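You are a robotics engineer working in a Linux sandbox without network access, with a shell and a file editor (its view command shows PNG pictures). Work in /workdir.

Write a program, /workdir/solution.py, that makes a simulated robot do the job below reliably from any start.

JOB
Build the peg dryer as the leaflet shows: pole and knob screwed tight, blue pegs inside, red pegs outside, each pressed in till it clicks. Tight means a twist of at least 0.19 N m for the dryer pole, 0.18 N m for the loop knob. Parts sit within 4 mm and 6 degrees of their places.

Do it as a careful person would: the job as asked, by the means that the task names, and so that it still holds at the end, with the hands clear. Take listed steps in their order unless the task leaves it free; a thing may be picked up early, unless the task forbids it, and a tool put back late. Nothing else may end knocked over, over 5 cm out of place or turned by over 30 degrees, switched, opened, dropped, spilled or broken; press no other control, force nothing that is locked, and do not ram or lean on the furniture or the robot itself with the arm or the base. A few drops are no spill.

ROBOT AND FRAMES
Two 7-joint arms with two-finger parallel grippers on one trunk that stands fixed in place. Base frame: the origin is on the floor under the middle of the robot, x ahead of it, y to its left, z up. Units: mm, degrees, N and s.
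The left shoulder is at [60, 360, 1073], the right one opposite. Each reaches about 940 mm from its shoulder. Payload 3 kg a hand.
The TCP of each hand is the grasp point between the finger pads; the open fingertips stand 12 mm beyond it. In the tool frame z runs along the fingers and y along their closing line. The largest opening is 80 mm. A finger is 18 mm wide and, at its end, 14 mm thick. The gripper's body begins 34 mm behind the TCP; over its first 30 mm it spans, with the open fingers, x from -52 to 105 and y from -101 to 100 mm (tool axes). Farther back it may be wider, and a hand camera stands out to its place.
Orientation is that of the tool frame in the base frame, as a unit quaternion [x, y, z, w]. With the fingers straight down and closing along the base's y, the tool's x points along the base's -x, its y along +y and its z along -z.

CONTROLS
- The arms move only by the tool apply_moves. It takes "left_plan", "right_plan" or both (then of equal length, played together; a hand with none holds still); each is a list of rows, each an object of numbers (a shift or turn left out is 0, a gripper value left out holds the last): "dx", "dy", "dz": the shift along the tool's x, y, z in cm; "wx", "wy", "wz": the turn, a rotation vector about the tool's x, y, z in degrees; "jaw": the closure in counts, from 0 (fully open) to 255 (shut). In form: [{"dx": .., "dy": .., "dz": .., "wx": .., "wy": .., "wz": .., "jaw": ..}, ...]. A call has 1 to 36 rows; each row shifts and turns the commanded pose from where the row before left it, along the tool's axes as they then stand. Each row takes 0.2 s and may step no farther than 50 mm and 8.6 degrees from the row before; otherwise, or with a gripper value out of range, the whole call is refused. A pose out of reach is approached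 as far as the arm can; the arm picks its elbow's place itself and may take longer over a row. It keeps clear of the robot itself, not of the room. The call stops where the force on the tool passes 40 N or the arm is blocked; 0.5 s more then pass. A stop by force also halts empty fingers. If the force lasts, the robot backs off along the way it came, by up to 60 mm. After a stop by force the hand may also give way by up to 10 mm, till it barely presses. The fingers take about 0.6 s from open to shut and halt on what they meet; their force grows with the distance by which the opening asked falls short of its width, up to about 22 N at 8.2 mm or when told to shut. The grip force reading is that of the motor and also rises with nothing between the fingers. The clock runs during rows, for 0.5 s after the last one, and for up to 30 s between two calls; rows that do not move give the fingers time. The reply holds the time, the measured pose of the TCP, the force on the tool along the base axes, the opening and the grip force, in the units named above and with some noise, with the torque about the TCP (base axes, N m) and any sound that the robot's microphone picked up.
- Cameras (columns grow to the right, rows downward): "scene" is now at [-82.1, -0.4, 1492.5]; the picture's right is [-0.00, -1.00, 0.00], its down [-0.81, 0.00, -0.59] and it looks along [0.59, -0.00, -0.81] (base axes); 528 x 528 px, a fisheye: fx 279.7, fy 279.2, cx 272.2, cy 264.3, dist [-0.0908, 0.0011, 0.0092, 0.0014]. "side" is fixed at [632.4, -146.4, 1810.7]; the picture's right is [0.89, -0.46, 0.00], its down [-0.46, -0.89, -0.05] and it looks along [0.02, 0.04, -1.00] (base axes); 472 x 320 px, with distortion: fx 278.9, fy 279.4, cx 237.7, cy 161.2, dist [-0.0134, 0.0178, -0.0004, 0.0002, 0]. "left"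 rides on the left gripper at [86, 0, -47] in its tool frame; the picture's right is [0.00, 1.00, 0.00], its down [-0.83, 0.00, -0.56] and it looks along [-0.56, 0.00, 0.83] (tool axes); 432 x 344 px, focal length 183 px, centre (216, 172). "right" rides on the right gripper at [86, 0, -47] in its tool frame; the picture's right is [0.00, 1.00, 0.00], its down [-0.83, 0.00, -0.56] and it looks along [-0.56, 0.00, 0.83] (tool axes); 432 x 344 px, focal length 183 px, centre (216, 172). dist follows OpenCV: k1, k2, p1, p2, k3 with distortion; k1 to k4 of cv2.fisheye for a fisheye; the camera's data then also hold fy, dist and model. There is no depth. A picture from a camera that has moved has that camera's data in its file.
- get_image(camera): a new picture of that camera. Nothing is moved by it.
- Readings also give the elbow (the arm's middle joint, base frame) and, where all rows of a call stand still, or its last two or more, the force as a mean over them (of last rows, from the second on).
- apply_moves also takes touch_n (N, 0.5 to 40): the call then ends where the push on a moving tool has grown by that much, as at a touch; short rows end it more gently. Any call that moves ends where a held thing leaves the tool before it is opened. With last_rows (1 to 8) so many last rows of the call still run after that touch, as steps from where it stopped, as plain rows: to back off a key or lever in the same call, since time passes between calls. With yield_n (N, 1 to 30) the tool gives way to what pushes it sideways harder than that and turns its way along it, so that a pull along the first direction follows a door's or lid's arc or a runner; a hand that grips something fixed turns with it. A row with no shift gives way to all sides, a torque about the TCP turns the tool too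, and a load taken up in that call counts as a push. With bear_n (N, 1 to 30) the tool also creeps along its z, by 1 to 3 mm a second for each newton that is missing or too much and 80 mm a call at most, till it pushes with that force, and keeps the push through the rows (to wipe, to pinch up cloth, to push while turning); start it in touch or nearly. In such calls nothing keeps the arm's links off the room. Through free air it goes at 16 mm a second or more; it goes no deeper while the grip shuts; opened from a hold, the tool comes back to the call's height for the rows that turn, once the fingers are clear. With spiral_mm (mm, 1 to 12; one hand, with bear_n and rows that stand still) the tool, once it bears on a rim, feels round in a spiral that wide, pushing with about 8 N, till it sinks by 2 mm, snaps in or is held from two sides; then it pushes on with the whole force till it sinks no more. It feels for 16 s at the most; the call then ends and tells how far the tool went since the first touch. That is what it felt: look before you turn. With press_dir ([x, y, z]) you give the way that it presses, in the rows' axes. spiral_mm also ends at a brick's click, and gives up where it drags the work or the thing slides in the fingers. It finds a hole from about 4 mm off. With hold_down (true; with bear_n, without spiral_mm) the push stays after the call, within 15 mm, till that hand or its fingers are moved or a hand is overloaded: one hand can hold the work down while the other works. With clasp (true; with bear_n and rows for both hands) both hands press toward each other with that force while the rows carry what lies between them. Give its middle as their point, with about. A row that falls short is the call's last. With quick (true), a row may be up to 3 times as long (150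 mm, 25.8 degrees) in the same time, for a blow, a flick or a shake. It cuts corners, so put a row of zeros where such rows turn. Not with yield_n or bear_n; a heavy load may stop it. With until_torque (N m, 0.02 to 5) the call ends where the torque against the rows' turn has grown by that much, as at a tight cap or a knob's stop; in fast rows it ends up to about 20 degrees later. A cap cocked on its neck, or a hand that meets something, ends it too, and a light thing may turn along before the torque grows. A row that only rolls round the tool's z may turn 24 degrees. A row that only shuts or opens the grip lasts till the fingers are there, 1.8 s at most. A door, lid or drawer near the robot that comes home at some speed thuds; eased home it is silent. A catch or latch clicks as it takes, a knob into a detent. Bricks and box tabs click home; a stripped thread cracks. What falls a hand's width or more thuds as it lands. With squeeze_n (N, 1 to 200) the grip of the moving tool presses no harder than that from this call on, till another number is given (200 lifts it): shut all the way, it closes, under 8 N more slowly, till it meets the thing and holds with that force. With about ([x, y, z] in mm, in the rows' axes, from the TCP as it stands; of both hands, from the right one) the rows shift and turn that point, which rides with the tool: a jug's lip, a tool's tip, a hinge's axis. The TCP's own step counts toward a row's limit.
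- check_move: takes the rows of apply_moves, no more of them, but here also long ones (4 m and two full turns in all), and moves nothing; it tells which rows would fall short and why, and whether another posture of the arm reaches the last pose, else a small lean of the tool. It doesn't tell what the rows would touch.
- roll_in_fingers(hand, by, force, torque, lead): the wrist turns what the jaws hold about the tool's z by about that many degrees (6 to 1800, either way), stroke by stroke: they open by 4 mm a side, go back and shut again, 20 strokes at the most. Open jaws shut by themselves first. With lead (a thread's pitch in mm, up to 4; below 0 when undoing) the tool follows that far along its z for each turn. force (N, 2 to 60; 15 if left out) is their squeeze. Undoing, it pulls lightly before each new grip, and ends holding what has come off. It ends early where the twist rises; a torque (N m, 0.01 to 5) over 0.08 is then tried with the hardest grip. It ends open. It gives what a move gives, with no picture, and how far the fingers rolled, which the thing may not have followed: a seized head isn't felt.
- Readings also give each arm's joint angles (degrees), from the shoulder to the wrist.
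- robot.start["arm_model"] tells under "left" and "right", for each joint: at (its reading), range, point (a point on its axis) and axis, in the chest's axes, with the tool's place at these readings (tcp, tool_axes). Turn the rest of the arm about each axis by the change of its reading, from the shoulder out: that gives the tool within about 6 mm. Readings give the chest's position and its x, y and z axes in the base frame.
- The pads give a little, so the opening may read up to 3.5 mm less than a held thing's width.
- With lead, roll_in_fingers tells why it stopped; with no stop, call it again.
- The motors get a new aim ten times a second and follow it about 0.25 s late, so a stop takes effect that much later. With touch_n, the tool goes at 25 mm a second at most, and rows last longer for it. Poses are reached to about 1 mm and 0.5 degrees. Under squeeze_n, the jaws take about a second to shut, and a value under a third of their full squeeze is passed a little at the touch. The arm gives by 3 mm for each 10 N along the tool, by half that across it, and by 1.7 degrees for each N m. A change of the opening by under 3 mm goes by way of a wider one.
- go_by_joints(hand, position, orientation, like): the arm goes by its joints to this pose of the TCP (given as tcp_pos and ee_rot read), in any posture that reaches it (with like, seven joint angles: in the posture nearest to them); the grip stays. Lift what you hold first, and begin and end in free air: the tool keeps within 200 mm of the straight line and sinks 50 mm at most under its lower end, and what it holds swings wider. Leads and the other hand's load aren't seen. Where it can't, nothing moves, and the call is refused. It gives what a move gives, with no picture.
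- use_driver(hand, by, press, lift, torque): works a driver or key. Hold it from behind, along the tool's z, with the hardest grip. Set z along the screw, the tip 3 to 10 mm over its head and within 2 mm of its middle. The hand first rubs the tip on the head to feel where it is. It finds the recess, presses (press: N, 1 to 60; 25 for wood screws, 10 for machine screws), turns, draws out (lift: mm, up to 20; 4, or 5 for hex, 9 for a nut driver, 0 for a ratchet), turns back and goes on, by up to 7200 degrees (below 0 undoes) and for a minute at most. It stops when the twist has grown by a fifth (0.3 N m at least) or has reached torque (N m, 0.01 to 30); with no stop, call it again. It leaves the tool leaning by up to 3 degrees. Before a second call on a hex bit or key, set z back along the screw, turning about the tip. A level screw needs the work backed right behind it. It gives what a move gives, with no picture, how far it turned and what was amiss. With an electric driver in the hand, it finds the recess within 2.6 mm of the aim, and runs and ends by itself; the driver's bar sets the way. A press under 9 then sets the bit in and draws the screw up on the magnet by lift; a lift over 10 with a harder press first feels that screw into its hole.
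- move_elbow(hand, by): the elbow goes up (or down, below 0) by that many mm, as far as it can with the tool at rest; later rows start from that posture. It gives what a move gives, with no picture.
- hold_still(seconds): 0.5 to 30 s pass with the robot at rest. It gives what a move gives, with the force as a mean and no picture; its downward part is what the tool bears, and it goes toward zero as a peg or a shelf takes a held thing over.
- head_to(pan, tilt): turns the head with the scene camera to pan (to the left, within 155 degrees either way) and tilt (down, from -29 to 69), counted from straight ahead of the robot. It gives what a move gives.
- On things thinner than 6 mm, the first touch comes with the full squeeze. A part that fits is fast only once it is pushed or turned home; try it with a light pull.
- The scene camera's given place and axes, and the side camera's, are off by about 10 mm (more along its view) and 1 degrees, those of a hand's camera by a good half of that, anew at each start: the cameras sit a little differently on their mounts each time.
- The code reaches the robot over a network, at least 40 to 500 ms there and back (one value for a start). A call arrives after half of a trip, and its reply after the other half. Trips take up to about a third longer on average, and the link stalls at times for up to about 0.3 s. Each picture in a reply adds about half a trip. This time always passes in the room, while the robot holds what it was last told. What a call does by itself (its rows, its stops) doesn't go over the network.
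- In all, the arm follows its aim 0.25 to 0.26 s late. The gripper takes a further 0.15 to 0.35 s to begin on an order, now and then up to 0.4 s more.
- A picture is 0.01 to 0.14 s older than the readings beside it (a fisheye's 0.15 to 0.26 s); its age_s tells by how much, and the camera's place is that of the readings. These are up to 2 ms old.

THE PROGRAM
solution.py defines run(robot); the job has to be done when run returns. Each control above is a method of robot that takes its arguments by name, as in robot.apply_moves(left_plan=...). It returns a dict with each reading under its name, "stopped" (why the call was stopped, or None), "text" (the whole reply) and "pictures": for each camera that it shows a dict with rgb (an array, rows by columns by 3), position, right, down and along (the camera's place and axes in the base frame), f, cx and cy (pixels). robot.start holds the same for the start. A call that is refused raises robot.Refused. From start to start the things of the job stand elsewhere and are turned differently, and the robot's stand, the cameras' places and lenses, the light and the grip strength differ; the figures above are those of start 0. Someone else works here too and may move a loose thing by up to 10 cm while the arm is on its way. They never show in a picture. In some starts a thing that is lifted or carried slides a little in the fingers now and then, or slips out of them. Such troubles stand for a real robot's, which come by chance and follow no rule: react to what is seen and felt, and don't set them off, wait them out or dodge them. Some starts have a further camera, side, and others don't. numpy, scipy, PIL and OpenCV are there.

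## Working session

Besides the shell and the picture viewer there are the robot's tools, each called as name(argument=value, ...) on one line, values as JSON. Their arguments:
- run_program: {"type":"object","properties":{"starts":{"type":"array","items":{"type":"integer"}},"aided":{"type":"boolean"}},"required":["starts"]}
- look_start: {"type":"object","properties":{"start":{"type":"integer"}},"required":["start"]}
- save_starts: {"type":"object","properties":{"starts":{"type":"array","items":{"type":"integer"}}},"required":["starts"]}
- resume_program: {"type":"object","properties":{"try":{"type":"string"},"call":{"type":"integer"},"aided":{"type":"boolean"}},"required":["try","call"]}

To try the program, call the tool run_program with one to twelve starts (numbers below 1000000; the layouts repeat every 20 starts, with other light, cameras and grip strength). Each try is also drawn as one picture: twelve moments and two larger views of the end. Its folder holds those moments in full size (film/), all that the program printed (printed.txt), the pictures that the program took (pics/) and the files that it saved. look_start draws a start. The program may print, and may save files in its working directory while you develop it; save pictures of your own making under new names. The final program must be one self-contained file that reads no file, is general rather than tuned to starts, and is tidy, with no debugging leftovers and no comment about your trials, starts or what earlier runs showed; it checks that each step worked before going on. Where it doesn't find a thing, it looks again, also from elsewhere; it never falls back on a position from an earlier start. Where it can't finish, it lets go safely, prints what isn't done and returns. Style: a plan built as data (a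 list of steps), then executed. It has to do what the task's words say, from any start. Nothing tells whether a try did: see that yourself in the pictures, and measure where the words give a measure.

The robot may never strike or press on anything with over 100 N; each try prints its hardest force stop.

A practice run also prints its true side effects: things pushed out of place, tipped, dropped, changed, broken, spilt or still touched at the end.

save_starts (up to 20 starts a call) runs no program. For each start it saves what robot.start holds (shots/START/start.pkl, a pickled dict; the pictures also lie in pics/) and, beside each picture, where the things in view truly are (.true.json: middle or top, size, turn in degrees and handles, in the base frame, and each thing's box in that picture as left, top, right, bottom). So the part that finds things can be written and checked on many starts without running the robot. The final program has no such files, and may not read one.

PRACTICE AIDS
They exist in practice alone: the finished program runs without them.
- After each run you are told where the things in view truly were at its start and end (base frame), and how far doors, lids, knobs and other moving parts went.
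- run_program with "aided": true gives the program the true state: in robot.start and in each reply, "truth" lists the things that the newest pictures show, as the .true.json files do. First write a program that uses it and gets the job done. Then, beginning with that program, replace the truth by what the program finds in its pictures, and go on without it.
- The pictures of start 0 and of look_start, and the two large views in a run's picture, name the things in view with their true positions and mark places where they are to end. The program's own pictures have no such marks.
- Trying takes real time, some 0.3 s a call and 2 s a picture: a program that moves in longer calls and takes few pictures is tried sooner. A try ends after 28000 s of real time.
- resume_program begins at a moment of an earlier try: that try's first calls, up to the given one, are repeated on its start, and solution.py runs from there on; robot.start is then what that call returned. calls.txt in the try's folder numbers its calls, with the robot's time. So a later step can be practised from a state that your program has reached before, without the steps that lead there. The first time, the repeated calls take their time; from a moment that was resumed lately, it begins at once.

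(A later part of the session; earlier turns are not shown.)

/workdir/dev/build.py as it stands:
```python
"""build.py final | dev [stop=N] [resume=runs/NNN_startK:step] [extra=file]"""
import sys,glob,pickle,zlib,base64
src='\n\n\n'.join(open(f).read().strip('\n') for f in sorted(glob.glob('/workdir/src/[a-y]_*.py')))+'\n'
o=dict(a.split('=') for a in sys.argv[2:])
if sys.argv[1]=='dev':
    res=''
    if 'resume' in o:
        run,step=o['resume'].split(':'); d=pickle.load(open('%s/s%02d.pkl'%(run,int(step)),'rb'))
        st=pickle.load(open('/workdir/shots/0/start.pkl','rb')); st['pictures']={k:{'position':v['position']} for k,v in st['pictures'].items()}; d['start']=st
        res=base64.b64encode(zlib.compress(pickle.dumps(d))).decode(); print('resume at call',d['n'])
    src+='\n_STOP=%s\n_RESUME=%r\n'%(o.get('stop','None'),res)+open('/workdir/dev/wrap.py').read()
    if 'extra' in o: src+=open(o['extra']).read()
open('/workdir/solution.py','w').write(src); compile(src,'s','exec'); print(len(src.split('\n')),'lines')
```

resume_program(try="026_start31", call=213, aided=true)

```text
start 31: the program ran to its end; ended at 593 s after 23 calls; force stops 0; side effects: none; picture: runs/027_start31/film.png
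truly, at the start (base frame, mm): weighted foot middle [764.0, -22.0, 767.0], turned -90.0 degrees; drip dish middle [824.0, -247.0, 758.0], turned -90.0 degrees; square hub middle [634.0, 143.0, 760.0], turned -90.0 degrees; lock disc middle [635.0, 238.0, 753.0], turned -90.0 degrees; dryer arm middle [722.0, 258.0, 766.0], turned -90.0 degrees; dryer arm middle [774.0, 258.0, 766.0], turned -90.0 degrees; dryer arm middle [826.0, 258.0, 766.0], turned -90.0 degrees; dryer arm middle [878.0, 258.0, 766.0], turned -90.0 degrees; dryer pole middle [834.0, -397.0, 855.0], turned -90.0 degrees; loop knob middle [635.0, 328.0, 770.0], turned -90.0 degrees; fork peg middle [626.0, -355.0, 790.0], turned -90.0 degrees; fork peg middle [671.0, -355.0, 790.0], turned -90.0 degrees; fork peg middle [627.0, -265.0, 790.0], turned -90.0 degrees; fork peg middle [672.0, -220.0, 790.0], turned -90.0 degrees; fork peg middle [626.0, -310.0, 790.0], turned -90.0 degrees; fork peg middle [671.0, -310.0, 790.0], turned -90.0 degrees
truly, at the end (base frame, mm): weighted foot middle [660.0, -31.0, 767.0], turned -90.0 degrees; drip dish middle [660.0, -32.0, 772.0], turned -88.0 degrees; square hub middle [660.0, -31.0, 922.0], turned -116.0 degrees; lock disc middle [659.0, -31.0, 950.0], turned -170.0 degrees; dryer arm middle [726.0, -62.0, 928.0], turned -26.0 degrees; dryer arm middle [594.0, 1.0, 928.0], turned 154.0 degrees; dryer arm middle [691.0, 35.0, 928.0], turned 64.0 degrees; dryer arm middle [629.0, -97.0, 928.0], turned -116.0 degrees; dryer pole middle [660.0, -31.0, 870.0], turned -55.0 degrees; loop knob middle [635.0, 328.0, 770.0], turned -90.0 degrees; fork peg middle [626.0, -355.0, 790.0], turned -90.0 degrees; fork peg middle [671.0, -355.0, 790.0], turned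 -90.0 degrees; fork peg middle [627.0, -265.0, 790.0], turned -90.0 degrees; fork peg middle [672.0, -220.0, 790.0], turned -90.0 degrees; fork peg middle [627.0, -310.0, 790.0], turned -90.0 degrees; fork peg middle [672.0, -310.0, 790.0], turned -90.0 degrees
  0.2 -0. ] tilt 90)
    polish 0.91 free disc [658.  59. 776.] tilt 90 (est-true [-0.   0.2 -0.1] tilt 90)
    polish 0.92 free disc [658.  59. 776.] tilt 90 (est-true [-0.   0.2 -0.2] tilt 90)
    polish 0.90 free disc [658.  59. 776.] tilt 90 (est-true [-0.   0.2 -0.2] tilt 90)
    identify 4.5s 0.92 disc [658.  59. 776.] tilt 90 (est-true [-0.   0.2 -0.2] tilt 90)
    plan 0.1s disc [658.  59. 776.] tilt 90 left cost 18 width 54 yaw 95 lean 60
  #226 t570 L36 [639.3, 110.2, 888.1] yaw 62 tilt 53.0 F [-0.9, 0.8, 0.1] T [-0.07, 0.02, 0.01] w 70.1 q7 16 sw -1 
  #227 t573 L9 [652.4, 114.4, 808.8] yaw 95 tilt 60.0 F [0.1, 0.5, 0.5] T [0.02, 0.01, -0.02] w 70.1 q7 37 sw -0 
  #228 look left
    locate disc moved 0.08 scores 0.93 0.93 any 0.94 supports [0.95, 0.95] [658.26  54.62 775.83  56.03] (est-true [-0.1  0.2 -0.2] tilt 90)
  #229 t576 L15 [656.6, 61.2, 778.5] yaw 95 tilt 59.8 F [0.1, -0.7, 0.9] T [-0.02, -0.02, 0.0] w 70.1 q7 37 sw 2 
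  #230 look left
    locate disc moved 0.83 scores 0.98 0.98 any 0.95 supports [0.86, 0.86] [658.75  53.96 775.87  56.17] (est-true [ 0.4 -0.5 -0.1] tilt 90)
  #231 t579 L5 [657.3, 61.2, 788.7] yaw 95 tilt 59.9 F [0.2, 0.5, -0.7] T [-0.01, 0.02, -0.01] w 52.2 q7 38 sw 2 
  #232 t585 L28 [656.6, -31.5, 1001.8] yaw 23 tilt 30.1 F [0.9, -0.5, 0.2] T [0.02, 0.03, 0.02] w 52.2 q7 75 sw -11 
  #233 look left
    load True scores 0.83 0.96 supports [0.96, 0.41] [ 1.37 -1.79 -0.49]  hold-anchor [-0.26  0.01 -0.44  0.25 -1.05 -0.15] (est-true [1.2 0.6 0.2] tilt 0) 0.2s
    dryer 0.2s table 748.89 {'foot': 0.5, 'dish': 1.0, 'pole': 0.92, 'hub': 0.94, 'arm': 0.94} ft[660.2 -31. ] pe[660.2 -31.1] hb[660.4 -31.  911.2 -25.4   0.2] (est-true [ 0.2 -0.1 -0.6] tilt 0) YAWS foot -90.0 hub -116.0 pole -55.0 knob -90.0
  #234 t590 L20 TOUCH [657.2, -31.7, 952.8] yaw 22 tilt 29.4 F [0.2, 0.3, 0.0] T [-0.04, -0.01, -0.03] w 52.2 q7 75 sw -12 
    lowered disc off [-0.48  0.36  1.14]
  #235 t593 L7 [629.9, -43.3, 1005.0] yaw 22 tilt 29.2 F [0.0, 1.0, -0.3] T [0.0, 0.02, -0.01] w 69.9 q7 76 sw -9 
  #236 look left
    dryer 0.2s table 748.90 {'foot': 1.0, 'dish': 0.97, 'pole': 0.96, 'hub': 1.0, 'arm': 0.94, 'disc': 0.91} ft[660.4 -31. ] pe[660.  -31.2] hb[660.5 -31.1 911.3 -25.5   0.5] (est-true [ 0.1 -0.2 -0.5] tilt 0) YAWS foot -90.0 hub -116.0 pole -55.0 knob -90.0
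    seated disc 0.5 score 0.87 [0.  0.  0.5 0.  0.  0. ] (est-true [ 0.9  0.3 -0.1] tilt 0)
== STEP 16 start the knob on its thread (call 236, t 593, cpu 12)
== END t 593 cpu 12
```

```bash
cd /workdir && python3 dev/build.py final && cat src/a_geom.py src/c_hand.py
```

```text
2016 lines
"""Builds the peg dryer with two arms.

Every part is a small solid model.  The hand cameras find the parts by their outlines and
measure them by their edges; each part is then gripped, measured in the fingers, carried
over its place and seated by touch.  PLAN, at the end, lists the steps.
"""
import contextlib
import copy
import functools
import itertools
import re
from collections import namedtuple

import cv2
import numpy as np
from scipy.spatial.transform import Rotation

inv = np.linalg.inv
norm = np.linalg.norm


class Trouble(Exception):
    """Something did not go as planned; the step is tried again from what is known now."""


# ----------------------------------------------------------------------------------------
# Poses: 4 x 4 matrices, in mm and degrees

def shift(x=0.0, y=0.0, z=0.0):
    pose = np.eye(4)
    pose[:3, 3] = x, y, z
    return pose


def turn(x=0.0, y=0.0, z=0.0):
    pose = np.eye(4)
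    pose[:3, :3] = cv2.Rodrigues(np.radians([x, y, z]))[0]
    return pose


def down(yaw, pitch=0.0):
    """Fingers down, the camera looking along yaw; pitch swings the fingertips that way."""
    return turn(z=yaw) @ turn(y=180 - pitch)


def about(frame, motion):
    """A motion given in the frame's axes, as a motion in the base frame."""
    return frame @ motion @ inv(frame)


def moved(pose, points):
    return points @ np.swapaxes(pose[..., :3, :3], -1, -2) + pose[..., None, :3, 3]


def place_of(pose):
    return pose[:3, 3]


def rotvec(pose):
    return Rotation.from_matrix(pose[:3, :3]).as_rotvec(degrees=True)


def yaw_of(pose):
    return np.degrees(np.arctan2(pose[1, 0] - pose[0, 1], pose[0, 0] + pose[1, 1]))


def angle_between(a, b):
    return np.degrees(np.arccos(np.clip(a @ b / norm(a) / norm(b), -1, 1)))


def separation(a, b):
    """How far apart two poses are, in mm, with a degree counting for about three."""
    return norm((a - b)[:3] * [130, 130, 130, 1])


def tilt_of(pose):
    return np.degrees(np.arccos(np.clip(pose[2, 2], -1, 1)))


def lean_of(tool):
    return 180 - tilt_of(tool)


def wrap(angle, period=360.0):
    return (angle + period / 2) % period - period / 2


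def steps(reach, step):
    count = int(round(reach / step))
    return np.arange(-count, count + 1) * step


def grid(x=(0,), y=(0,), z=(0,), wx=(0,), wy=(0,), wz=(0,)):
    """All combinations of the given shifts and turns, one a row."""
    return np.stack(np.meshgrid(x, y, z, wx, wy, wz), -1).reshape(-1, 6).astype(float)


def spins(period):
    """The turns about z that leave a thing of that period the same; 0 stands for a round thing."""
    return [turn(z=angle) for angle in range(0, 360, period or 15)]


def motions(rows):
    stack = np.tile(np.eye(4), (len(rows), 1, 1))
    stack[:, :3, :3] = Rotation.from_rotvec(rows[:, 3:], degrees=True).as_matrix()
    stack[:, :3, 3] = rows[:, :3]
    return stack


# ----------------------------------------------------------------------------------------
# Solid models.  Edge samples are rows of a point and the edge's direction there.

SPACING = 2.5
SKIN = 0.25


def line(a, b):
    a, b = np.array(a, float), np.array(b, float)
    count = max(1, int(norm(b - a) / SPACING))
    along = (np.arange(count)[:, None] + 1) / (count + 1)
    return np.hstack([a + along * (b - a), np.tile((b - a) / norm(b - a), (count, 1))])


def ring(radius, z):
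    angle = np.linspace(0, 2 * np.pi, max(20, int(2 * np.pi * radius / SPACING)), endpoint=False)
    c, s = np.cos(angle), np.sin(angle)
    return np.c_[radius * c, radius * s, z + 0 * c, -s, c, 0 * c]


def slab(low, high, eye, rays):
    a, b = (low - eye) / (rays + 1e-9), (high - eye) / (rays + 1e-9)
    return np.minimum(a, b), np.maximum(a, b)


class Solid:
    """A convex solid in its own frame, with holes right through it."""

    def __init__(self, at, holes):
        self.at = np.eye(4) if at is None else at
        self.back = inv(self.at)
        self.holes = holes

    def crossing(self, eye, rays, grow):
        """Where the rays from the eye enter and leave, in ray lengths."""
        return self.span(moved(self.back, eye[None])[0], rays @ self.at[:3, :3], grow)

    def hides(self, eye, rays, filled):
        enter, leave = self.crossing(eye, rays, -SKIN)
        leave = leave if filled else np.minimum(leave, 1)
        hidden = (enter > 0) & (enter < leave)
        for hole in () if filled else self.holes:
            first, last = hole.crossing(eye, rays, SKIN)
            hidden &= (first > enter) | (last < leave)
        return hidden

    def distance(self, points):
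        outside = self.outside(moved(self.back, points))
        for hole in self.holes:
            within = -hole.outside(moved(hole.back, points))[..., :-1].max(-1)
            outside[..., 0] = np.maximum(outside[..., 0], within)
        return norm(np.maximum(outside, 0), axis=-1) + np.minimum(outside.max(-1), 0)

    def edges(self, eye=None):
        rows = self.corners
        if eye is not None:
            rows = np.vstack([rows, *self.flanks(moved(self.back, eye[None])[0])])
        rows = np.hstack([moved(self.at, rows[:, :3]), rows[:, 3:] @ self.at[:3, :3].T])
        return np.vstack([rows] + [hole.edges() for hole in self.holes])


class Block(Solid):
    def __init__(self, x, y, z, at=None, holes=()):
        super().__init__(at, holes)
        self.low, self.high = np.array([x, y, z], float).T
        pairs = itertools.combinations(np.array(list(itertools.product(x, y, z))), 2)
        self.corners = np.vstack([line(a, b) for a, b in pairs if np.count_nonzero(a != b) == 1])

    def span(self, eye, rays, grow):
        enter, leave = slab(self.low - grow, self.high + grow, eye, rays)
        return enter.max(1), leave.min(1)

    def outside(self, points):
        return np.maximum(self.low - points, points - self.high)

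    def flanks(self, eye):
        return []


class Rod(Solid):
    """A cylinder along z, or a cone where the lower radius is given.  Rims are the ends that show as edges."""

    def __init__(self, radius, z, lower=None, at=None, holes=(), rims=(0, 1)):
        super().__init__(at, holes)
        self.z, self.radii = z, (lower or radius, radius)
        self.corners = np.vstack([np.zeros((0, 6))] + [ring(self.radii[end], z[end]) for end in rims])

    def span(self, eye, rays, grow):
        enter, leave = slab(self.z[0] - grow, self.z[1] + grow, eye[2], rays[:, 2])
        square = (rays[:, :2] ** 2).sum(1) + 1e-9
        middle = -(rays[:, :2] @ eye[:2]) / square
        half = middle ** 2 - (eye[:2] @ eye[:2] - (min(self.radii) + grow) ** 2) / square
        half = np.sign(half) * np.sqrt(np.abs(half))
        return np.maximum(enter, middle - half), np.minimum(leave, middle + half)

    def outside(self, points):
        x, y, z = np.moveaxis(points, -1, 0)
        return np.stack([np.hypot(x, y) - max(self.radii), np.maximum(self.z[0] - z, z - self.z[1])], -1)

    def flanks(self, eye):
        """The two lines along which the sight grazes the mantle."""
        slope = (self.radii[1] - self.radii[0]) / (self.z[1] - self.z[0])
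        cosine = (self.radii[0] + slope * (eye[2] - self.z[0])) / (norm(eye[:2]) + 1e-9)
        if abs(cosine) >= 1:
            return []
        angles = np.arctan2(eye[1], eye[0]) + np.arccos(cosine) * np.array([-1, 1])
        return [line(*[(r * np.cos(a), r * np.sin(a), h) for r, h in zip(self.radii, self.z)]) for a in angles]


def box(x, y, z, **more):
    """A block centred on the z axis."""
    return Block((-x / 2, x / 2), (-y / 2, y / 2), z, **more)


def tube(radius, bore, z):
    return Rod(radius, z, holes=[Rod(bore, z)])


class Shape:
    """Solids, the colour that shows them, and the turn after which they look the same (0: any)."""

    def __init__(self, solids, colour=None, period=0):
        self.solids, self.colour, self.period = solids, colour, period
        self.points = np.vstack([solid.edges(eye)[:, :3] for solid in solids for eye in np.eye(3)[:2] * 1e3])
        self.points = self.points[np.unique(np.round(self.points / 3), axis=0, return_index=True)[1]]
        rims = [solid.edges(np.full(3, 1e3))[:, :3] for solid in solids]
        self.core = np.vstack([(rim[::3] + rim.mean(0)) / 2 for rim in rims])
        self.middle = (self.points.min(0) + self.points.max(0)) / 2
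        self.radius = norm(self.points - self.middle, axis=1).max()
        self.height = self.points[:, 2].max()


class Body:
    def __init__(self, kind, pose, shape=None):
        self.kind, self.pose, self.shape = kind, pose, shape or SHAPES[kind]

    @property
    def middle(self):
        return moved(self.pose, self.shape.middle[None])[0]

    @property
    def points(self):
        return moved(self.pose, self.shape.points)

    def copy(self, pose=None):
        return Body(self.kind, self.pose if pose is None else pose, self.shape)

    def hides(self, eye, points, filled=False):
        """Which points lie behind the body, or with filled, anywhere within its outline."""
        local = moved(inv(self.pose), np.vstack([eye, points]))
        eye, rays = local[0], local[1:] - local[0]
        hidden = np.zeros(len(rays), bool)
        near = norm(np.cross(self.shape.middle - eye, rays), axis=1) < self.shape.radius * norm(rays, axis=1)
        if near.any():
            hidden[near] = np.any([solid.hides(eye, rays[near], filled) for solid in self.shape.solids], 0)
        return hidden

    def distance(self, points):
        local = moved(inv(self.pose), points)
        return np.min([solid.distance(local) for solid in self.shape.solids], 0)

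    def near(self, others, reach=0):
        """Those of the others that may be within reach of the body."""
        middle, reach = self.middle, self.shape.radius + reach
        return [other for other in others
                if other is not self and norm(other.middle - middle) < reach + other.shape.radius]

    def clearance(self, others, most=30):
        """The distance to the nearest of the others, up to most; negative where they overlap."""
        points = self.points
        return min([most] + [min(other.distance(points).min(), self.distance(other.points).min())
                             for other in self.near(others, most)])


PEG = [Rod(6, (0, 7), lower=3.2, rims=[0]), Rod(6, (7, 42), rims=[]), Rod(6.9, (41.7, 54)), Rod(10, (54, 64.3)),
       Rod(8.5, (64.3, 66), lower=10, rims=[1])]
SOCKETS = [box(10.8, 10.8, (0, 22), at=turn(z=a) @ shift(18)) for a in (0, 90, 180, 270)]
LOOP = [Rod(3, (-4, 4), at=shift(z=27) @ turn(y=a) @ shift(12.2), rims=[]) for a in range(-216, 37, 36)]
SHAPES = {
    "foot": Shape([Rod(76, (0.8, 12.4)), Rod(13.8, (14, 20.5)), Rod(4.8, (21.8, 35.4))], "white"),
    "dish": Shape([tube(69.9, 66.4, (0.5, 17.8)), tube(66.4, 14.8, (1.5, 3))], "teal"),
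    "pole": Shape([Rod(15.9, (0.8, 14.6)), Rod(11, (16, 134)), Rod(18, (137, 139.8)), Rod(5.9, (140, 180.5)),
                   Rod(3.7, (181.5, 196.5))], "white"),
    "hub": Shape([box(56, 56, (0, 22), holes=SOCKETS + [Rod(6.5, (0, 22))])], "teal", 90),
    "arm": Shape([Block((-6, 116), (-11, 11), (17, 29), holes=[Rod(7.4, (17, 29), at=shift(x)) for x in (55, 101)]),
                  box(10, 10, (0, 17))], "white", 360),
    "disc": Shape([tube(26.8, 6.5, (0.6, 8.5))], "teal"),
    "knob": Shape([Rod(15.1, (0.8, 17.8))] + LOOP, "white", 180),
    "blue peg": Shape(PEG, "blue"),
    "red peg": Shape(PEG, "red"),
}

# The hand in the tool frame.
PALM = Shape([box(52, 202, (-64, -34)), box(64, 206, (-104, -64)), Block((-52, -26), (-18, 18), (-80, -40)),
              Block((32, 106), (-14, 14), (-84, -34)), Rod(48, (-270, -104))])
FINGER = [((-9.5, 9.5), (0, 14.5), (-6, 12)), ((-10, 10), (4, 19), (-18, -6)), ((-11, 11), (4, 25), (-34, -18))]


@functools.lru_cache(None)
def finger_shape(width):
    return Shape([Block(*spans, side @ shift(y=width / 2)) for side in spins(180) for spans in FINGER])


def fingers_at(tool, width):
    return Body("gripper", tool, finger_shape(round(width)))


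def palm_at(tool):
    return Body("gripper", tool, PALM)


# ----------------------------------------------------------------------------------------
# Arms

ROW_KEYS = ("dx", "dy", "dz", "wx", "wy", "wz")
STRETCH = 713
WRIST_TURN = 156
SHUT = 0.5


class Hand:
    """One arm with its gripper and camera.  aim is the commanded pose and pose the measured one.
    load is the part in the fingers, grasp the way it was taken, and hold its pose in the tool frame."""

    def __init__(self, robot, side):
        self.robot, self.side, self.sign = robot, side, 1 if side == "left" else -1
        self.shoulder = np.array(robot.start["chest position"]) + [60, 360 * self.sign, 0]
        self.load = self.grasp = self.hold = self.gripped = None
        self.read(robot.start)
        self.aim, self.mount = self.pose, np.eye(4)
        self.offset = place_of(self.pose @ CAMERA) - robot.start["pictures"][side]["position"]

    def read(self, reply):
        self.pose = shift(*reply[self.side + "_tcp_pos"])
        self.pose[:3, :3] = Rotation.from_quat(reply[self.side + "_ee_rot"]).as_matrix()
        self.force, self.elbow = (np.array(reply[self.side + key]) for key in ("_ft_force", "_elbow"))
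        self.width, self.text = reply[self.side + "_width"], reply["text"]
        if self.load:
            self.load.pose = self.pose @ self.hold

    def look(self):
        picture = self.robot.get_image(camera=self.side)["pictures"][self.side]
        self.offset += 0.15 * np.clip(place_of(self.pose @ CAMERA) - picture["position"] - self.offset, -0.5, 0.5)
        nominal = shift(*(picture["position"] + self.offset))
        axes = np.array([picture[key] for key in ("right", "down", "along")]).T
        nominal[:3, :3] = Rotation.from_matrix(axes).as_matrix()
        return View(self, picture, nominal)

    def holds(self, width):
        """Whether the shut fingers are as far apart as a thing of that width would keep them."""
        return max(SHUT, width - 4.5) < self.width < width + 3

    def heard_click(self):
        return "snap" in self.text or "click" in self.text

    def bearing(self, point):
        return np.degrees(np.arctan2(point[1] - self.shoulder[1], point[0] - self.shoulder[0]))

    def split(self, pose):
        """The tool's lean as a rotation vector, its yaw, and that yaw as counted from the wrist's middle."""
        upright = pose @ turn(y=180)
        middle = self.bearing(place_of(pose) - 207 * pose[:3, 2]) - 45 * self.sign
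        twist = wrap(yaw_of(upright) - middle)
        return rotvec(upright @ turn(z=-middle - twist)), middle + twist, twist

    def yaw(self, pose):
        return self.split(pose)[1]

    def twist(self, pose):
        return self.split(pose)[2]

    def wrist(self, pose):
        axis = pose[:3, 2]
        flange = place_of(pose) - 207 * axis
        back = self.shoulder - flange
        back -= axis * (back @ axis)
        return flange + 88 * back / norm(back)

    def slack(self, pose):
        """What the arm has to spare at the pose: mm of stretch, or degrees of a wrist joint."""
        forearm = self.wrist(pose) - self.shoulder
        return min(STRETCH - norm(forearm), norm(forearm) - 300, WRIST_TURN - abs(self.twist(pose)),
                   angle_between(forearm, pose[:3, 2]) - 35)

    def between(self, start, end, pace=np.inf, count=None):
        """Poses on the straight way to the end, at most pace mm and a row's turn apart."""
        (lean, yaw, _), (last_lean, last_yaw, _) = self.split(start), self.split(end)
        way = place_of(end) - place_of(start)
        count = count or int(max(norm(way) / pace, (abs(last_yaw - yaw) + norm(last_lean - lean)) / 8.2)) + 1
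        return [shift(*(place_of(start) + part * way)) @ turn(*(lean + part * (last_lean - lean)))
                @ down(yaw + part * (last_yaw - yaw)) for part in np.arange(1, count + 1) / count]

    def raise_elbow(self):
        """Brings the elbow back over the line from shoulder to wrist, if it has wandered aside."""
        aside = np.cross([0, 0, 1], self.wrist(self.pose) - self.shoulder)
        if abs((self.elbow - self.shoulder) @ aside) > 70 * norm(aside):
            with contextlib.suppress(self.robot.Refused):
                self.read(self.robot.move_elbow(hand=self.side, by=150))

    def path(self):
        return Path(self)

    def play(self, rows, poses, **options):
        """Sends the rows, which lead through the poses.  Returns whether a touch or a torque ended them early."""
        reply = self.robot.apply_moves(**{self.side + "_plan": rows}, **options)
        self.read(reply)
        stopped, miss = reply["stopped"] or "", inv(poses[-1]) @ self.pose
        if "row's line" in stopped:
            number = re.search(r"in row (\d+)", self.text)
            self.aim = self.reached(poses[:int(number.group(1)) + 1] if number else poses)
        elif stopped or "out of reach" in self.text:
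            self.aim = self.pose
        else:
            share = 0.25 * (norm(self.force) < 2.5)
            self.aim = poses[-1] @ shift(*(share * place_of(miss))) @ turn(*(share * rotvec(miss)))
        if "left the tool" in stopped:
            self.load = None
            raise Trouble("the part slipped out of the fingers")
        if stopped and "asked" not in stopped:
            raise Trouble(stopped)
        if "out of reach" in self.text and norm(place_of(miss)) > 4 and not stopped:
            raise Trouble("a pose was out of reach")
        return bool(stopped)

    def reached(self, poses):
        """The pose on the line of the last move through the poses that is nearest to the tool."""
        end = place_of(poses[-1])
        ways = [end - place_of(pose) for pose in reversed(poses)]
        way = next((way / norm(way) for way in ways if norm(way) > 0.01), np.zeros(3))
        return shift(*(way * ((place_of(self.pose) - end) @ way))) @ poses[-1]


class Path:
    """The rows of one hand's motion, put together move by move."""

    def __init__(self, hand):
        self.hand, self.poses, self.rows = hand, [hand.aim], []

    def add(self, pose):
        step = inv(self.poses[-1]) @ pose
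        self.rows.append(dict(zip(ROW_KEYS, np.round(np.r_[place_of(step) / 10, rotvec(step)], 5).tolist())))
        self.poses.append(pose)
        return self

    def to(self, *goals, pace=40, width=None):
        """Straight moves through the goals, pace mm a row; the fingers go to the width meanwhile."""
        first = len(self.rows)
        for goal in goals:
            for pose in self.hand.between(self.poses[-1], goal, pace):
                self.add(pose)
        if width is not None:
            self.rows[first]["jaw"] = int(round(255 * (1 - width / 80)))
        return self

    def up(self, height, pace):
        return self.to(shift(z=height) @ self.poses[-1], pace=pace)

    def back(self, length, pace):
        return self.to(self.poses[-1] @ shift(z=-length), pace=pace)

    def jaw(self, width):
        return self.to(self.poses[-1], width=width)

    def rest(self, count):
        return self.to(*self.poses[-1:] * count)

    def roll(self, angle, pitch=0.0):
        """Turns about the tool's axis, clockwise from above, and follows a thread of that pitch."""
        count = int(abs(angle) / 20) + 1
        for _ in range(count):
            self.add(self.poses[-1] @ turn(z=angle / count) @ shift(z=pitch * angle / 360 / count))
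        return self

    def swing(self, axis, angle, step, pitch=0.0):
        """Turns clockwise about an upright line through the point axis, step degrees a row."""
        count = int(abs(angle) / step) + 1
        motion = about(shift(*axis), turn(z=-angle / count) @ shift(z=-pitch * angle / 360 / count))
        for _ in range(count):
            self.add(motion @ self.poses[-1])
        return self

    def run(self, **options):
        """Returns whether a touch or a torque, as asked for in the options, ended the motion early."""
        return any(self.hand.play(self.rows[first:first + 36], self.poses[first:first + 37], **options)
                   for first in range(0, len(self.rows), 36))


def cheapest(options, extra, tolerance=0):
    """The least total cost, within the tolerance, and the thing that has it.  Options are pairs of a cost
    and a thing; extra tells what a thing costs besides, and is asked only while that can matter."""
    least, best = np.inf, None
    for cost, thing in sorted(options, key=lambda option: option[0]):
        if cost + tolerance >= least:
            break
        cost += extra(thing)
        if cost < least:
            least, best = cost, thing
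    return least, best


class Clutter:
    """What a hand has to keep off: the bodies and the table.  Gaps are told up to 30 mm."""

    def __init__(self, hand, bodies, table):
        self.hand, self.bodies, self.table, self.costs = hand, bodies, table, {}
        points = np.vstack([np.zeros((1, 3))] + [body.points for body in bodies])
        self.points = points[np.unique(np.round(points / 4), axis=0, return_index=True)[1]]

    def side_gap(self, body, lowest):
        """The gap between the body and those edges that are higher than lowest."""
        near = self.points[self.points[:, 2] > lowest]
        near = near[norm(near - body.middle, axis=1) < body.shape.radius + 30]
        return body.distance(near).min(initial=30)

    def face_gap(self, body):
        """The gap between the body's edges and the faces round it."""
        points = body.points
        gaps = [other.distance(points).min() for other in body.near(self.bodies, 16)]
        return min(30, points[:, 2].min() - self.table, *gaps)

    def arm_gap(self, pose):
        """The gap round palm, wrist and forearm.  The wrist's housing bulges towards the robot's middle."""
        hand, palm = self.hand, palm_at(pose)
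        wrist, lowest = hand.wrist(pose), palm.points[:, 2].min()
        along = hand.shoulder - wrist
        axes = np.array([axis / norm(axis) for axis in (along, hand.sign * np.cross(along, pose[:3, 2]))])
        floor = wrist[2] + min(0, 75 * axes[1, 2]) - 58
        high = self.points[self.points[:, 2] > floor - 30] - wrist
        housing = norm(high - np.clip(high @ axes.T, [-30, 0], [250, 75]) @ axes, axis=1).min(initial=88) - 58
        return min(housing, self.side_gap(palm, lowest - 30), min(floor, lowest) - self.table)

    def gap(self, pose, width):
        """The gap round the whole hand and its load."""
        hand = self.hand
        riders = [fingers_at(pose, width)] + ([hand.load.copy(pose @ hand.hold)] if hand.load else [])
        return min([self.arm_gap(pose)] + [min(self.face_gap(body), self.side_gap(body, body.points[:, 2].min() - 30))
                                           for body in riders])

    def cost(self, poses, width, margin=1.5):
        """How awkward the poses are to work at; infinite if one is out of reach or too close to something."""
        worst = 0
        for pose in poses:
            key = (np.round(pose, 2) + 0.0).tobytes(), width, margin
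            if key not in self.costs:
                self.costs[key] = self.pose_cost(pose, width, margin)
            worst = max(worst, self.costs[key])
            if worst == np.inf:
                break
        return worst

    def pose_cost(self, pose, width, margin):
        slack = self.hand.slack(pose)
        if slack < margin:
            return np.inf
        fingers = fingers_at(pose, width)
        wide, side = self.arm_gap(pose), self.side_gap(fingers, fingers.points[:, 2].min() + 3)
        if wide < 1.5 + margin or side < margin or self.face_gap(fingers) < margin - 3:
            return np.inf
        return 0.5 * max(0, 20 - slack) + 2 * max(0, 15 - wide) + 2 * max(0, 6 - side)


class Route:
    """The search for a hand's way to a goal that stays within reach and clear of everything.
    Where an end is close to something, the gap has to widen with the distance from that end."""

    def __init__(self, clutter, goal, width):
        self.clutter, self.hand, self.width, self.legs = clutter, clutter.hand, width, {}
        self.ends = self.hand.aim, goal
        self.gaps = [(place_of(pose), clutter.gap(pose, width)) for pose in self.ends]
        self.least_slack = min(0, self.hand.slack(self.hand.aim)) - 2

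    def is_free(self, pose, margin):
        needed = min([margin] + [min(gap, gap / 2) - 1 + norm(place_of(pose) - end) / 6 for end, gap in self.gaps])
        return self.hand.slack(pose) > self.least_slack and self.clutter.gap(pose, self.width) > needed

    def is_clear(self, start, end, margin):
        key = start.tobytes(), end.tobytes(), margin
        if key not in self.legs:
            poses = self.hand.between(start, end, margin)
            self.legs[key] = all(self.is_free(pose, margin) for first in (3, 1, 2, 0) for pose in poses[first::4])
        return self.legs[key]

    def exits(self, pose):
        backs = [[pose], [pose, pose @ shift(z=-80)]] if lean_of(pose) > 20 else [[pose]]
        return [way + [shift(z=rise) @ way[-1]] * (rise > 0) for way in backs for rise in (10, *range(0, 300, 30))
                if way[-1][2, 3] + rise < max(self.clutter.table + 380, pose[2, 3] + 1)]

    def plain(self, margin):
        """The shortest free way that goes back along the fingers, up, across and in again; or None.
        It swerves towards the shoulder only if it must, since that takes a load near the table's edge."""
        home, ways = (self.hand.shoulder - place_of(self.ends[1])) * [1, 1, 0], []
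        for out, into, pull in itertools.product(*map(self.exits, self.ends), (0, 45, 90, 180)):
            swerve = shift(*(pull * home / norm(home))) @ self.hand.between(out[-1], into[-1], count=2)[0]
            way = out + [swerve] * (pull > 0) + into[::-1]
            length = sum(norm(place_of(b) - place_of(a)) for a, b in zip(way, way[1:]))
            ways.append((length + pull * (10 if self.hand.load else 0), way))
        for _, way in sorted(ways, key=lambda option: option[0]):
            legs = list(zip(way, way[1:]))
            if all(self.is_clear(*leg, margin) for leg in legs[:1] + legs[:0:-1]):
                return way[1:]
        return None

    def grow(self, tree, target, margin):
        """Goes towards the target from the tree's nearest tip, as far as that is free.  A tree is a list of
        ways from its root.  Returns the new way, and whether it ends at the target."""
        way = min(tree, key=lambda way: separation(way[-1], target))
        poses = self.hand.between(way[-1], target, margin)
        free = list(itertools.takewhile(lambda pose: self.is_free(pose, margin), poses))
        arrived = len(free) == len(poses)
        if arrived or len(free) > 1:
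            way = way + [target if arrived else free[len(free) * 2 // 3]]
            tree.append(way)
        return way, arrived

    def winding(self, margin):
        """A free way of any shape, from trees that grow at both ends until they meet; or None."""
        trees, random = [[[end]] for end in self.ends], np.random.default_rng(0)
        for count in range(1200):
            leap = random.normal([-20, 0, 50, 0, 0, 0], [80, 80, 80, 20, 20, 40]) * random.random() * 1.5
            tree, other = trees[count % 2], trees[1 - count % 2]
            tip = tree[random.integers(len(tree))][-1]
            out, _ = self.grow(tree, shift(*leap[:3]) @ about(shift(*place_of(tip)), turn(*leap[3:])) @ tip, margin)
            into, met = self.grow(other, out[-1], margin) if out[-1] is tree[-1][-1] else (None, False)
            if met:
                way = out + into[-2::-1]
                return self.shortened(way if tree is trees[0] else way[::-1], margin)
        return None

    def shortened(self, way, margin):
        if len(way) == 1:
            return []
        last = next(index for index in range(len(way) - 1, 0, -1)
                    if index == 1 or self.is_clear(way[0], way[index], 2 * margin))
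        return [way[last]] + self.shortened(way[last:], margin)
```

```bash
cd /workdir && cat src/b_vision.py; awk 'length>120' solution.py | wc -l; grep -n 'truth\|open(\|pickle\|start0\|debug' solution.py; python3 -m pyflakes solution.py 2>&1 | head
```

```text
# ----------------------------------------------------------------------------------------
# Vision

CAMERA = shift(85.8, 0, -47.45) @ turn(y=-34.2) @ turn(z=90)
TILE = 60
SCATTER = np.vstack([np.zeros(6), np.random.default_rng(0).normal(size=(1000, 6))]) * [1, 1, 1, 1.5, 1.5, 1.5]
Sighting = namedtuple("Sighting", "view body points pixels normals sides weights")


class View:
    """A picture of a hand camera, with the hand's pose and load at that moment."""

    def __init__(self, hand, picture, nominal):
        self.hand, self.nominal, self.tool = hand, nominal, nominal @ inv(CAMERA)
        self.load = hand.load and hand.load.copy(self.tool @ hand.hold)
        self.riders = [palm_at(self.tool), fingers_at(self.tool, hand.width)] + ([self.load] if self.load else [])
        self.focal, self.centre = picture["f"], np.array([picture["cx"], picture["cy"]]) - 0.5
        self.rgb = cv2.GaussianBlur(np.asarray(picture["rgb"], np.float32), (0, 0), 0.6)
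        self.size = np.array(self.rgb.shape[1::-1])
        red, green, blue = cv2.split(self.rgb)
        total, least, most = red + green + blue + 24, self.rgb.min(2) + 8, self.rgb.max(2) + 8
        white = (np.log(least) + least / most) / 0.35
        self.colours = {"teal": np.maximum(green - red, 0) / total / 0.12,
                        "red": np.maximum(red - 2 * green + np.minimum(blue, red / 2), 0) / total / 0.16,
                        "blue": np.maximum(blue - green, 0) / total / 0.10,
                        "white": np.maximum(white, np.float32(np.percentile(white, 12)))}

    @property
    def pose(self):
        return self.nominal @ self.hand.mount

    def project(self, points):
        local = moved(inv(self.pose), points)
        return local[..., :2] / np.maximum(local[..., 2:], 1.0) * self.focal + self.centre

    def rays(self, pixels):
        return np.c_[(pixels - self.centre) / self.focal, np.ones(len(pixels))] @ self.pose[:3, :3].T

    def inside(self, pixels, margin=3):
        return ((pixels > margin) & (pixels < self.size - 1 - margin)).all(-1)

    def sample(self, image, pixels):
        pixels = pixels.astype(np.float32)
        return cv2.remap(image, pixels[..., 0], pixels[..., 1], cv2.INTER_LINEAR, borderMode=cv2.BORDER_REPLICATE)

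    def without(self, bodies):
        """The view with the bodies painted over in the colour round them, so that they are not found again."""
        view = copy.copy(self)
        view.colours = {name: image.copy() for name, image in self.colours.items()}
        for body in bodies:
            mask = np.zeros(self.rgb.shape[:2], np.uint8)
            for solid in body.shape.solids:
                pixels = self.project(moved(body.pose, solid.edges(np.full(3, 1e3))[:, :3]))
                if self.inside(pixels, -40).any():
                    cv2.fillConvexPoly(mask, cv2.convexHull(np.int32(pixels[self.inside(pixels, -40)])), 1)
            inner, outer = (cv2.dilate(mask, np.ones((size, size))) > 0 for size in (5, 11))
            if (outer & ~inner).any():
                image = view.colours[body.shape.colour]
                image[inner] = np.median(image[outer & ~inner])
        return view

    def edges(self, body, others):
        """The body's visible edge points; for each, a step of one pixel across the edge, and
        whether that step leads out of the body's outline (1), into it (-1) or neither (0)."""
        eye = place_of(self.pose)
        local_eye = moved(inv(body.pose), eye[None])[0]
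        rows = np.vstack([solid.edges(local_eye) for solid in body.shape.solids])
        points, along = moved(body.pose, rows[:, :3]), rows[:, 3:] @ body.pose[:3, :3].T
        keep = self.inside(self.project(points)) & ~body.hides(eye, points)
        points, along = points[keep], along[keep]
        across = np.cross(along, points - eye)
        across /= norm(across, axis=1)[:, None] + 1e-9
        across *= ((points - eye) @ self.pose[:3, 2])[:, None] / self.focal
        keep = np.ones(len(points), bool)
        for other in [*others, *self.riders]:
            if other is not body:
                for side in (-2, 2) if other.kind == "gripper" else (0,):
                    keep &= ~other.hides(eye, points + side * across)
        points, across = points[keep], across[keep]
        sides = body.hides(eye, points - 1.5 * across, True).astype(int) - body.hides(eye, points + 1.5 * across, True)
        return points, across, sides

    def scores(self, body, others, moves, width, by_colour=True):
        """How well the picture shows the body after each of the moves (up to 1), judged by the contrast
        width mm to both sides of its edges: in its own colour along the outline, or in any colour."""
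        points, across, sides = self.edges(body, others)
        if by_colour:
            points, across = points[sides != 0], (across * sides[:, None])[sides != 0]
        if len(points) < 10:
            return np.zeros(len(moves))
        across = across * np.maximum(1.3, width / norm(across, axis=1))[:, None]
        every = len(points) // (60 if by_colour else 120) + 1
        inner, outer = (self.project(moved(moves, (points + s * across)[::every])) for s in (-1, 1))
        if by_colour:
            image = self.colours[body.shape.colour]
            contrast = np.clip(self.sample(image, inner) - self.sample(image, outer), -1, 1)
        else:
            a, b = self.sample(self.rgb, inner), self.sample(self.rgb, outer)
            contrast = np.tanh(norm(a - b, axis=2) / (0.1 * (a + b).mean(2) + 12))
        return (contrast * self.inside(inner)).mean(1)

    def shows(self, body, others):
        """The share of the body that is in the picture and not behind the hand or another part."""
        points, eye = body.points[::4], place_of(self.pose)
        seen = self.inside(self.project(points))
        for other in [other for other in others if other.shape.colour] + self.riders:
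            if other is not body:
                seen &= ~other.hides(eye, points)
        return seen.mean()

    def sight(self, body, others, reach):
        """Finds the body's edges in the picture, up to reach pixels from where they should be."""
        points, across, sides = self.edges(body, others)
        if not len(points):
            return None
        pixels = self.project(points)
        along = self.project(points + np.cross(across, self.rays(pixels))) - pixels
        normals = np.c_[-along[:, 1], along[:, 0]] / (norm(along, axis=1)[:, None] + 1e-9)
        normals *= np.sign((normals * (self.project(points + across) - pixels)).sum(1))[:, None]
        offsets = steps(reach + 1, 0.25)
        profile = self.sample(self.rgb, pixels[:, None] + offsets[:, None] * normals[:, None])
        slope, offsets = norm(profile[:, 4:] - profile[:, :-4], axis=2), offsets[2:-2]
        left, middle, right = slope[:, :-2], slope[:, 1:-1], slope[:, 2:]
        peaks = middle * (middle >= left) * (middle > right) * np.exp(-0.5 * (offsets[1:-1] / reach) ** 2)
        best = np.arange(len(points)), peaks.argmax(1)
        left, middle, right = left[best], middle[best], right[best]
        found = offsets[1:-1][best[1]] + 0.125 * (left - right) / np.minimum(left - 2 * middle + right, -1e-6)
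        weights = np.clip((middle - 3) / 12, 0, 1) * (peaks[best] > 0)
        return Sighting(self, body, moved(inv(body.pose), points),
                        pixels + np.where(weights > 0, found, 0)[:, None] * normals, normals, sides, weights)


def misses(sighting):
    """How far each edge point of the model lies from the edge in the picture, in pixels."""
    view, body = sighting.view, sighting.body
    return ((view.project(moved(body.pose, sighting.points)) - sighting.pixels) * sighting.normals).sum(1)


class Freedom:
    """A way in which bodies may move together: the spreads of three shifts and three turns along the
    frame's axes.  Without bodies it stands for the camera on its mount."""

    def __init__(self, bodies, frame, spread):
        self.bodies, self.frame, self.spread = bodies, frame, np.maximum(spread, 1e-3)
        self.used = np.zeros(6)

    def slopes(self, sighting, points, pull):
        if self.bodies and sighting.body not in self.bodies:
            return np.zeros((len(points), 6))
        frame, sign = (self.frame, 1) if self.bodies else (sighting.view.pose, -1)
        axes = frame[:3, :3]
        return sign * np.hstack([pull @ axes, np.radians(np.cross(points - place_of(frame), pull) @ axes)])

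    def take(self, step, hand):
        self.used += step
        motion = shift(*step[:3]) @ turn(*step[3:])
        for body in self.bodies:
            body.pose = about(self.frame, motion) @ body.pose
        if not self.bodies:
            hand.mount = hand.mount @ motion

    def scan(self, views, others, rows, width, by_colour=True, judges=None):
        """Takes the row of shifts and turns after which the pictures show the bodies best, and returns its score."""
        moves = about(self.frame, motions(rows))
        scores = np.mean([view.scores(body, others, moves, width, by_colour)
                          for view in views for body in judges or self.bodies], 0)
        best = np.argmax(scores - 0.01 * norm((self.used + rows) / self.spread, axis=1))
        self.take(rows[best], views[0].hand)
        return scores[best]


def adjust(sightings, freedoms, scale):
    """Robust least squares that lays the models' edges on the sighted ones.  Each outline may
    also look a little swollen or shrunk."""
    count = 6 * len(freedoms)
    stiffness = np.r_[np.concatenate([f.spread for f in freedoms]), np.full(len(sightings), 0.2)] ** -2.0
    for _ in range(3):
        matrix = np.diag(stiffness)
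        gradient = stiffness * np.r_[np.concatenate([f.used for f in freedoms]), np.zeros(len(sightings))]
        for index, seen in enumerate(sightings):
            camera, points = seen.view.pose, moved(seen.body.pose, seen.points)
            local = moved(inv(camera), points)
            pull = np.c_[seen.normals, -(seen.normals * local[:, :2]).sum(1) / local[:, 2]]
            pull = (pull * seen.view.focal / local[:, 2:]) @ camera[:3, :3].T
            slopes = np.zeros((len(points), len(stiffness)))
            slopes[:, :count] = np.hstack([f.slopes(seen, points, pull) for f in freedoms])
            slopes[:, count + index] = seen.sides
            error = misses(seen)
            weighted = slopes.T * seen.weights / (1 + (error / scale) ** 2) / 0.7 ** 2
            matrix += weighted @ slopes
            gradient += weighted @ error
        step = -np.linalg.solve(matrix, gradient)
        for index, freedom in enumerate(freedoms):
            freedom.take(step[6 * index:6 * index + 6], sightings[0].view.hand)


def fit(views, bodies, freedoms, others, reaches=(3, 2, 1.5, 1.25)):
    """Refines the bodies' poses.  Returns, for each body, the share of its outline that the pictures bear out."""
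    sightings = []
    for reach in reaches:
        sightings = [view.sight(body, others, reach) for view in views for body in bodies]
        sightings = [seen for seen in sightings if seen]
        if sightings:
            adjust(sightings, freedoms, reach / 3)
    support = {}
    for body in bodies:
        borne = [((np.abs(misses(s)) < 0.8) & (s.weights > 0.1))[s.sides != 0] for s in sightings if s.body is body]
        support[body] = sum(b.sum() for b in borne) / max(12, sum(len(b) for b in borne))
    return support


def sight_frame(view, point):
    """A frame at the point whose z runs along the line of sight."""
    ray = moved(inv(view.pose), point[None])[0]
    axis = np.cross([0, 0, 1], ray / norm(ray))
    frame = view.pose @ turn(*np.degrees(axis * np.arcsin(norm(axis)) / (norm(axis) + 1e-9)))
    frame[:3, 3] = point
    return frame


def fit_mount(views, bodies, others):
    """Finds how the camera sits on its hand, from pictures of bodies that stand on one table.
    Returns by how much that table is higher than was thought, and the bodies that the pictures don't bear out."""
    sightings, rows = [], grid(steps(20, 2), steps(20, 2), steps(16, 8))
    for view, body in itertools.product(views, bodies):
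        if view.shows(body, others) > 0.6 * max(v.shows(body, others) for v in views):
            home = body.pose
            Freedom([body], sight_frame(view, body.middle), [10] * 6).scan([view], others, rows, 2)
            if fit([view], [body], [Freedom([body], body.pose, [3, 3, 3, 0, 0, 3])], others)[body] > 0.55:
                sightings.append(view.sight(body, others, 1.5))
            body.pose = home
    sightings = [seen for seen in sightings if seen]
    if len({seen.view for seen in sightings}) < 4:
        raise Trouble("too few good pictures to adjust the camera")
    table = Freedom(bodies, np.eye(4), [0, 0, 20, 0, 0, 0])
    freedoms = [Freedom([], None, [8, 8, 8, 1, 1, 1]), table]
    freedoms += [Freedom([b], b.pose, [20, 20, 0.2, 0, 0, 10 * (b.shape.period > 0)]) for b in bodies]
    for scale in (10, 3, 1):
        adjust(sightings, freedoms, scale)
    support = fit(views, bodies, freedoms, others, (2, 1.5, 1.25))
    if np.median(list(support.values())) < 0.55:
        raise Trouble("the pictures don't agree on how the camera sits")
    return table.used[2], [body for body in bodies if support[body] < 0.45]


def best_views(views, body, others):
    """The views that show most of the body, and how much of it the best one shows."""
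    shares = np.array([view.shows(body, others) for view in views])
    return [view for view, share in zip(views, shares) if share >= 0.7 * shares.max()], shares.max()


def best_distinct(guesses, others):
    """The best of the guesses, each a score and a body, without those that repeat a better one or
    stand where another part does."""
    kept, outlines = [], []
    for guess in sorted(guesses, key=lambda guess: -guess[0]):
        outline = guess[1].points[::10]
        if all(np.abs(outline - other).max() > 6 for other in outlines) and not overlaps(guess[1], others):
            kept.append(guess)
            outlines.append(outline)
        if len(kept) == 80:
            break
    return kept


def search(views, kind, rests, spots, others):
    """Bodies of a kind that the pictures show near the spots, with their scores, best first.
    A rest is a pose in which such a body may lie at the origin, and the turn after which that repeats."""
    shape, guesses = SHAPES[kind], []
    views = [view.without([other for other in others if other.kind == kind]) for view in views]
    patch = grid(steps(40, 5), steps(40, 5))[:, :3]
    for view, (rest, period), spot in itertools.product(views, rests, spots):
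        pixels = view.project(patch + spot + [0, 0, moved(rest, shape.middle[None])[0, 2]])
        tint = view.sample(view.colours[shape.colour], pixels[None])[0][view.inside(pixels)]
        if len(tint) > 30 and np.ptp(tint) > 0.9:
            rows = grid(steps(TILE / 2, 5), steps(TILE / 2, 5), wz=steps(18 * (period > 0), 9))
            moves, quarters = about(shift(*spot), motions(rows)), (rows[:, :2] > 0) @ [1, 2]
            for yaw in np.arange(0, max(period, 1), 45):
                body = Body(kind, shift(*spot) @ turn(z=yaw) @ rest)
                scores = view.scores(body, others, moves, 4)
                for best in (np.argmax(scores - 2 * (quarters != quarter)) for quarter in range(4)):
                    if scores[best] > 0.35:
                        guesses.append((scores[best], body.copy(moves[best] @ body.pose), period))
    found = []
    for _, body, period in best_distinct(guesses, others):
        (showing, share), frame = best_views(views, body, others), shift(*body.middle)
        rows = grid(steps(6, 1.5), steps(6, 1.5), wz=steps(6 * (period > 0), 2))
        Freedom([body], frame, [10] * 6).scan(showing, others, rows, 2)
        rows = grid(steps(3, 1), steps(3, 1))
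        score = np.mean([Freedom([body.copy()], frame, [10] * 6).scan([view], others, rows, 1.5) for view in showing])
        found.append((score * min(1, share / 0.6), body))
    return best_distinct(found, others)


def polish(views, guess, others, level):
    """Measures a body that was roughly found: as lying level, or else at any height and tilt.
    Returns how well the pictures bear it out (up to 1), and the body."""
    body = guess.copy()
    if not level:
        rivals, depths = [guess.copy() for _ in views], grid(z=steps(50, 2))
        scores = [Freedom([rival], sight_frame(view, guess.middle), [200] * 6).scan(views, others, depths, 3)
                  for view, rival in zip(views, rivals)]
        body = rivals[int(np.argmax(scores))]
        for size in (6, 6, 3, 3, 1.5):
            Freedom([body], shift(*body.middle), [20] * 6).scan(views, others, SCATTER * size, max(1.5, size / 2))
    views, share = best_views(views, body, others)
    freedom = Freedom([body], shift(*body.middle), [3, 3, 0.3, 0.3, 0.3, 3] if level else [3] * 6)
    support = fit(views, [body], [freedom], others)[body]
    scores = [freedom.scan(views, others, grid(), 1, by_colour) for by_colour in (True, False)]
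    return np.mean([support, *scores]) * min(1, share / 0.5), body


def overlaps(body, others):
    """Whether the body would stand where one of the other parts does."""
    return any(min(a.distance(moved(b.pose, b.shape.core)).min() for a, b in ((body, other), (other, body))) < -1
               for other in body.near(others) if other.shape.colour)


0
python3.13: No module named pyflakes
```

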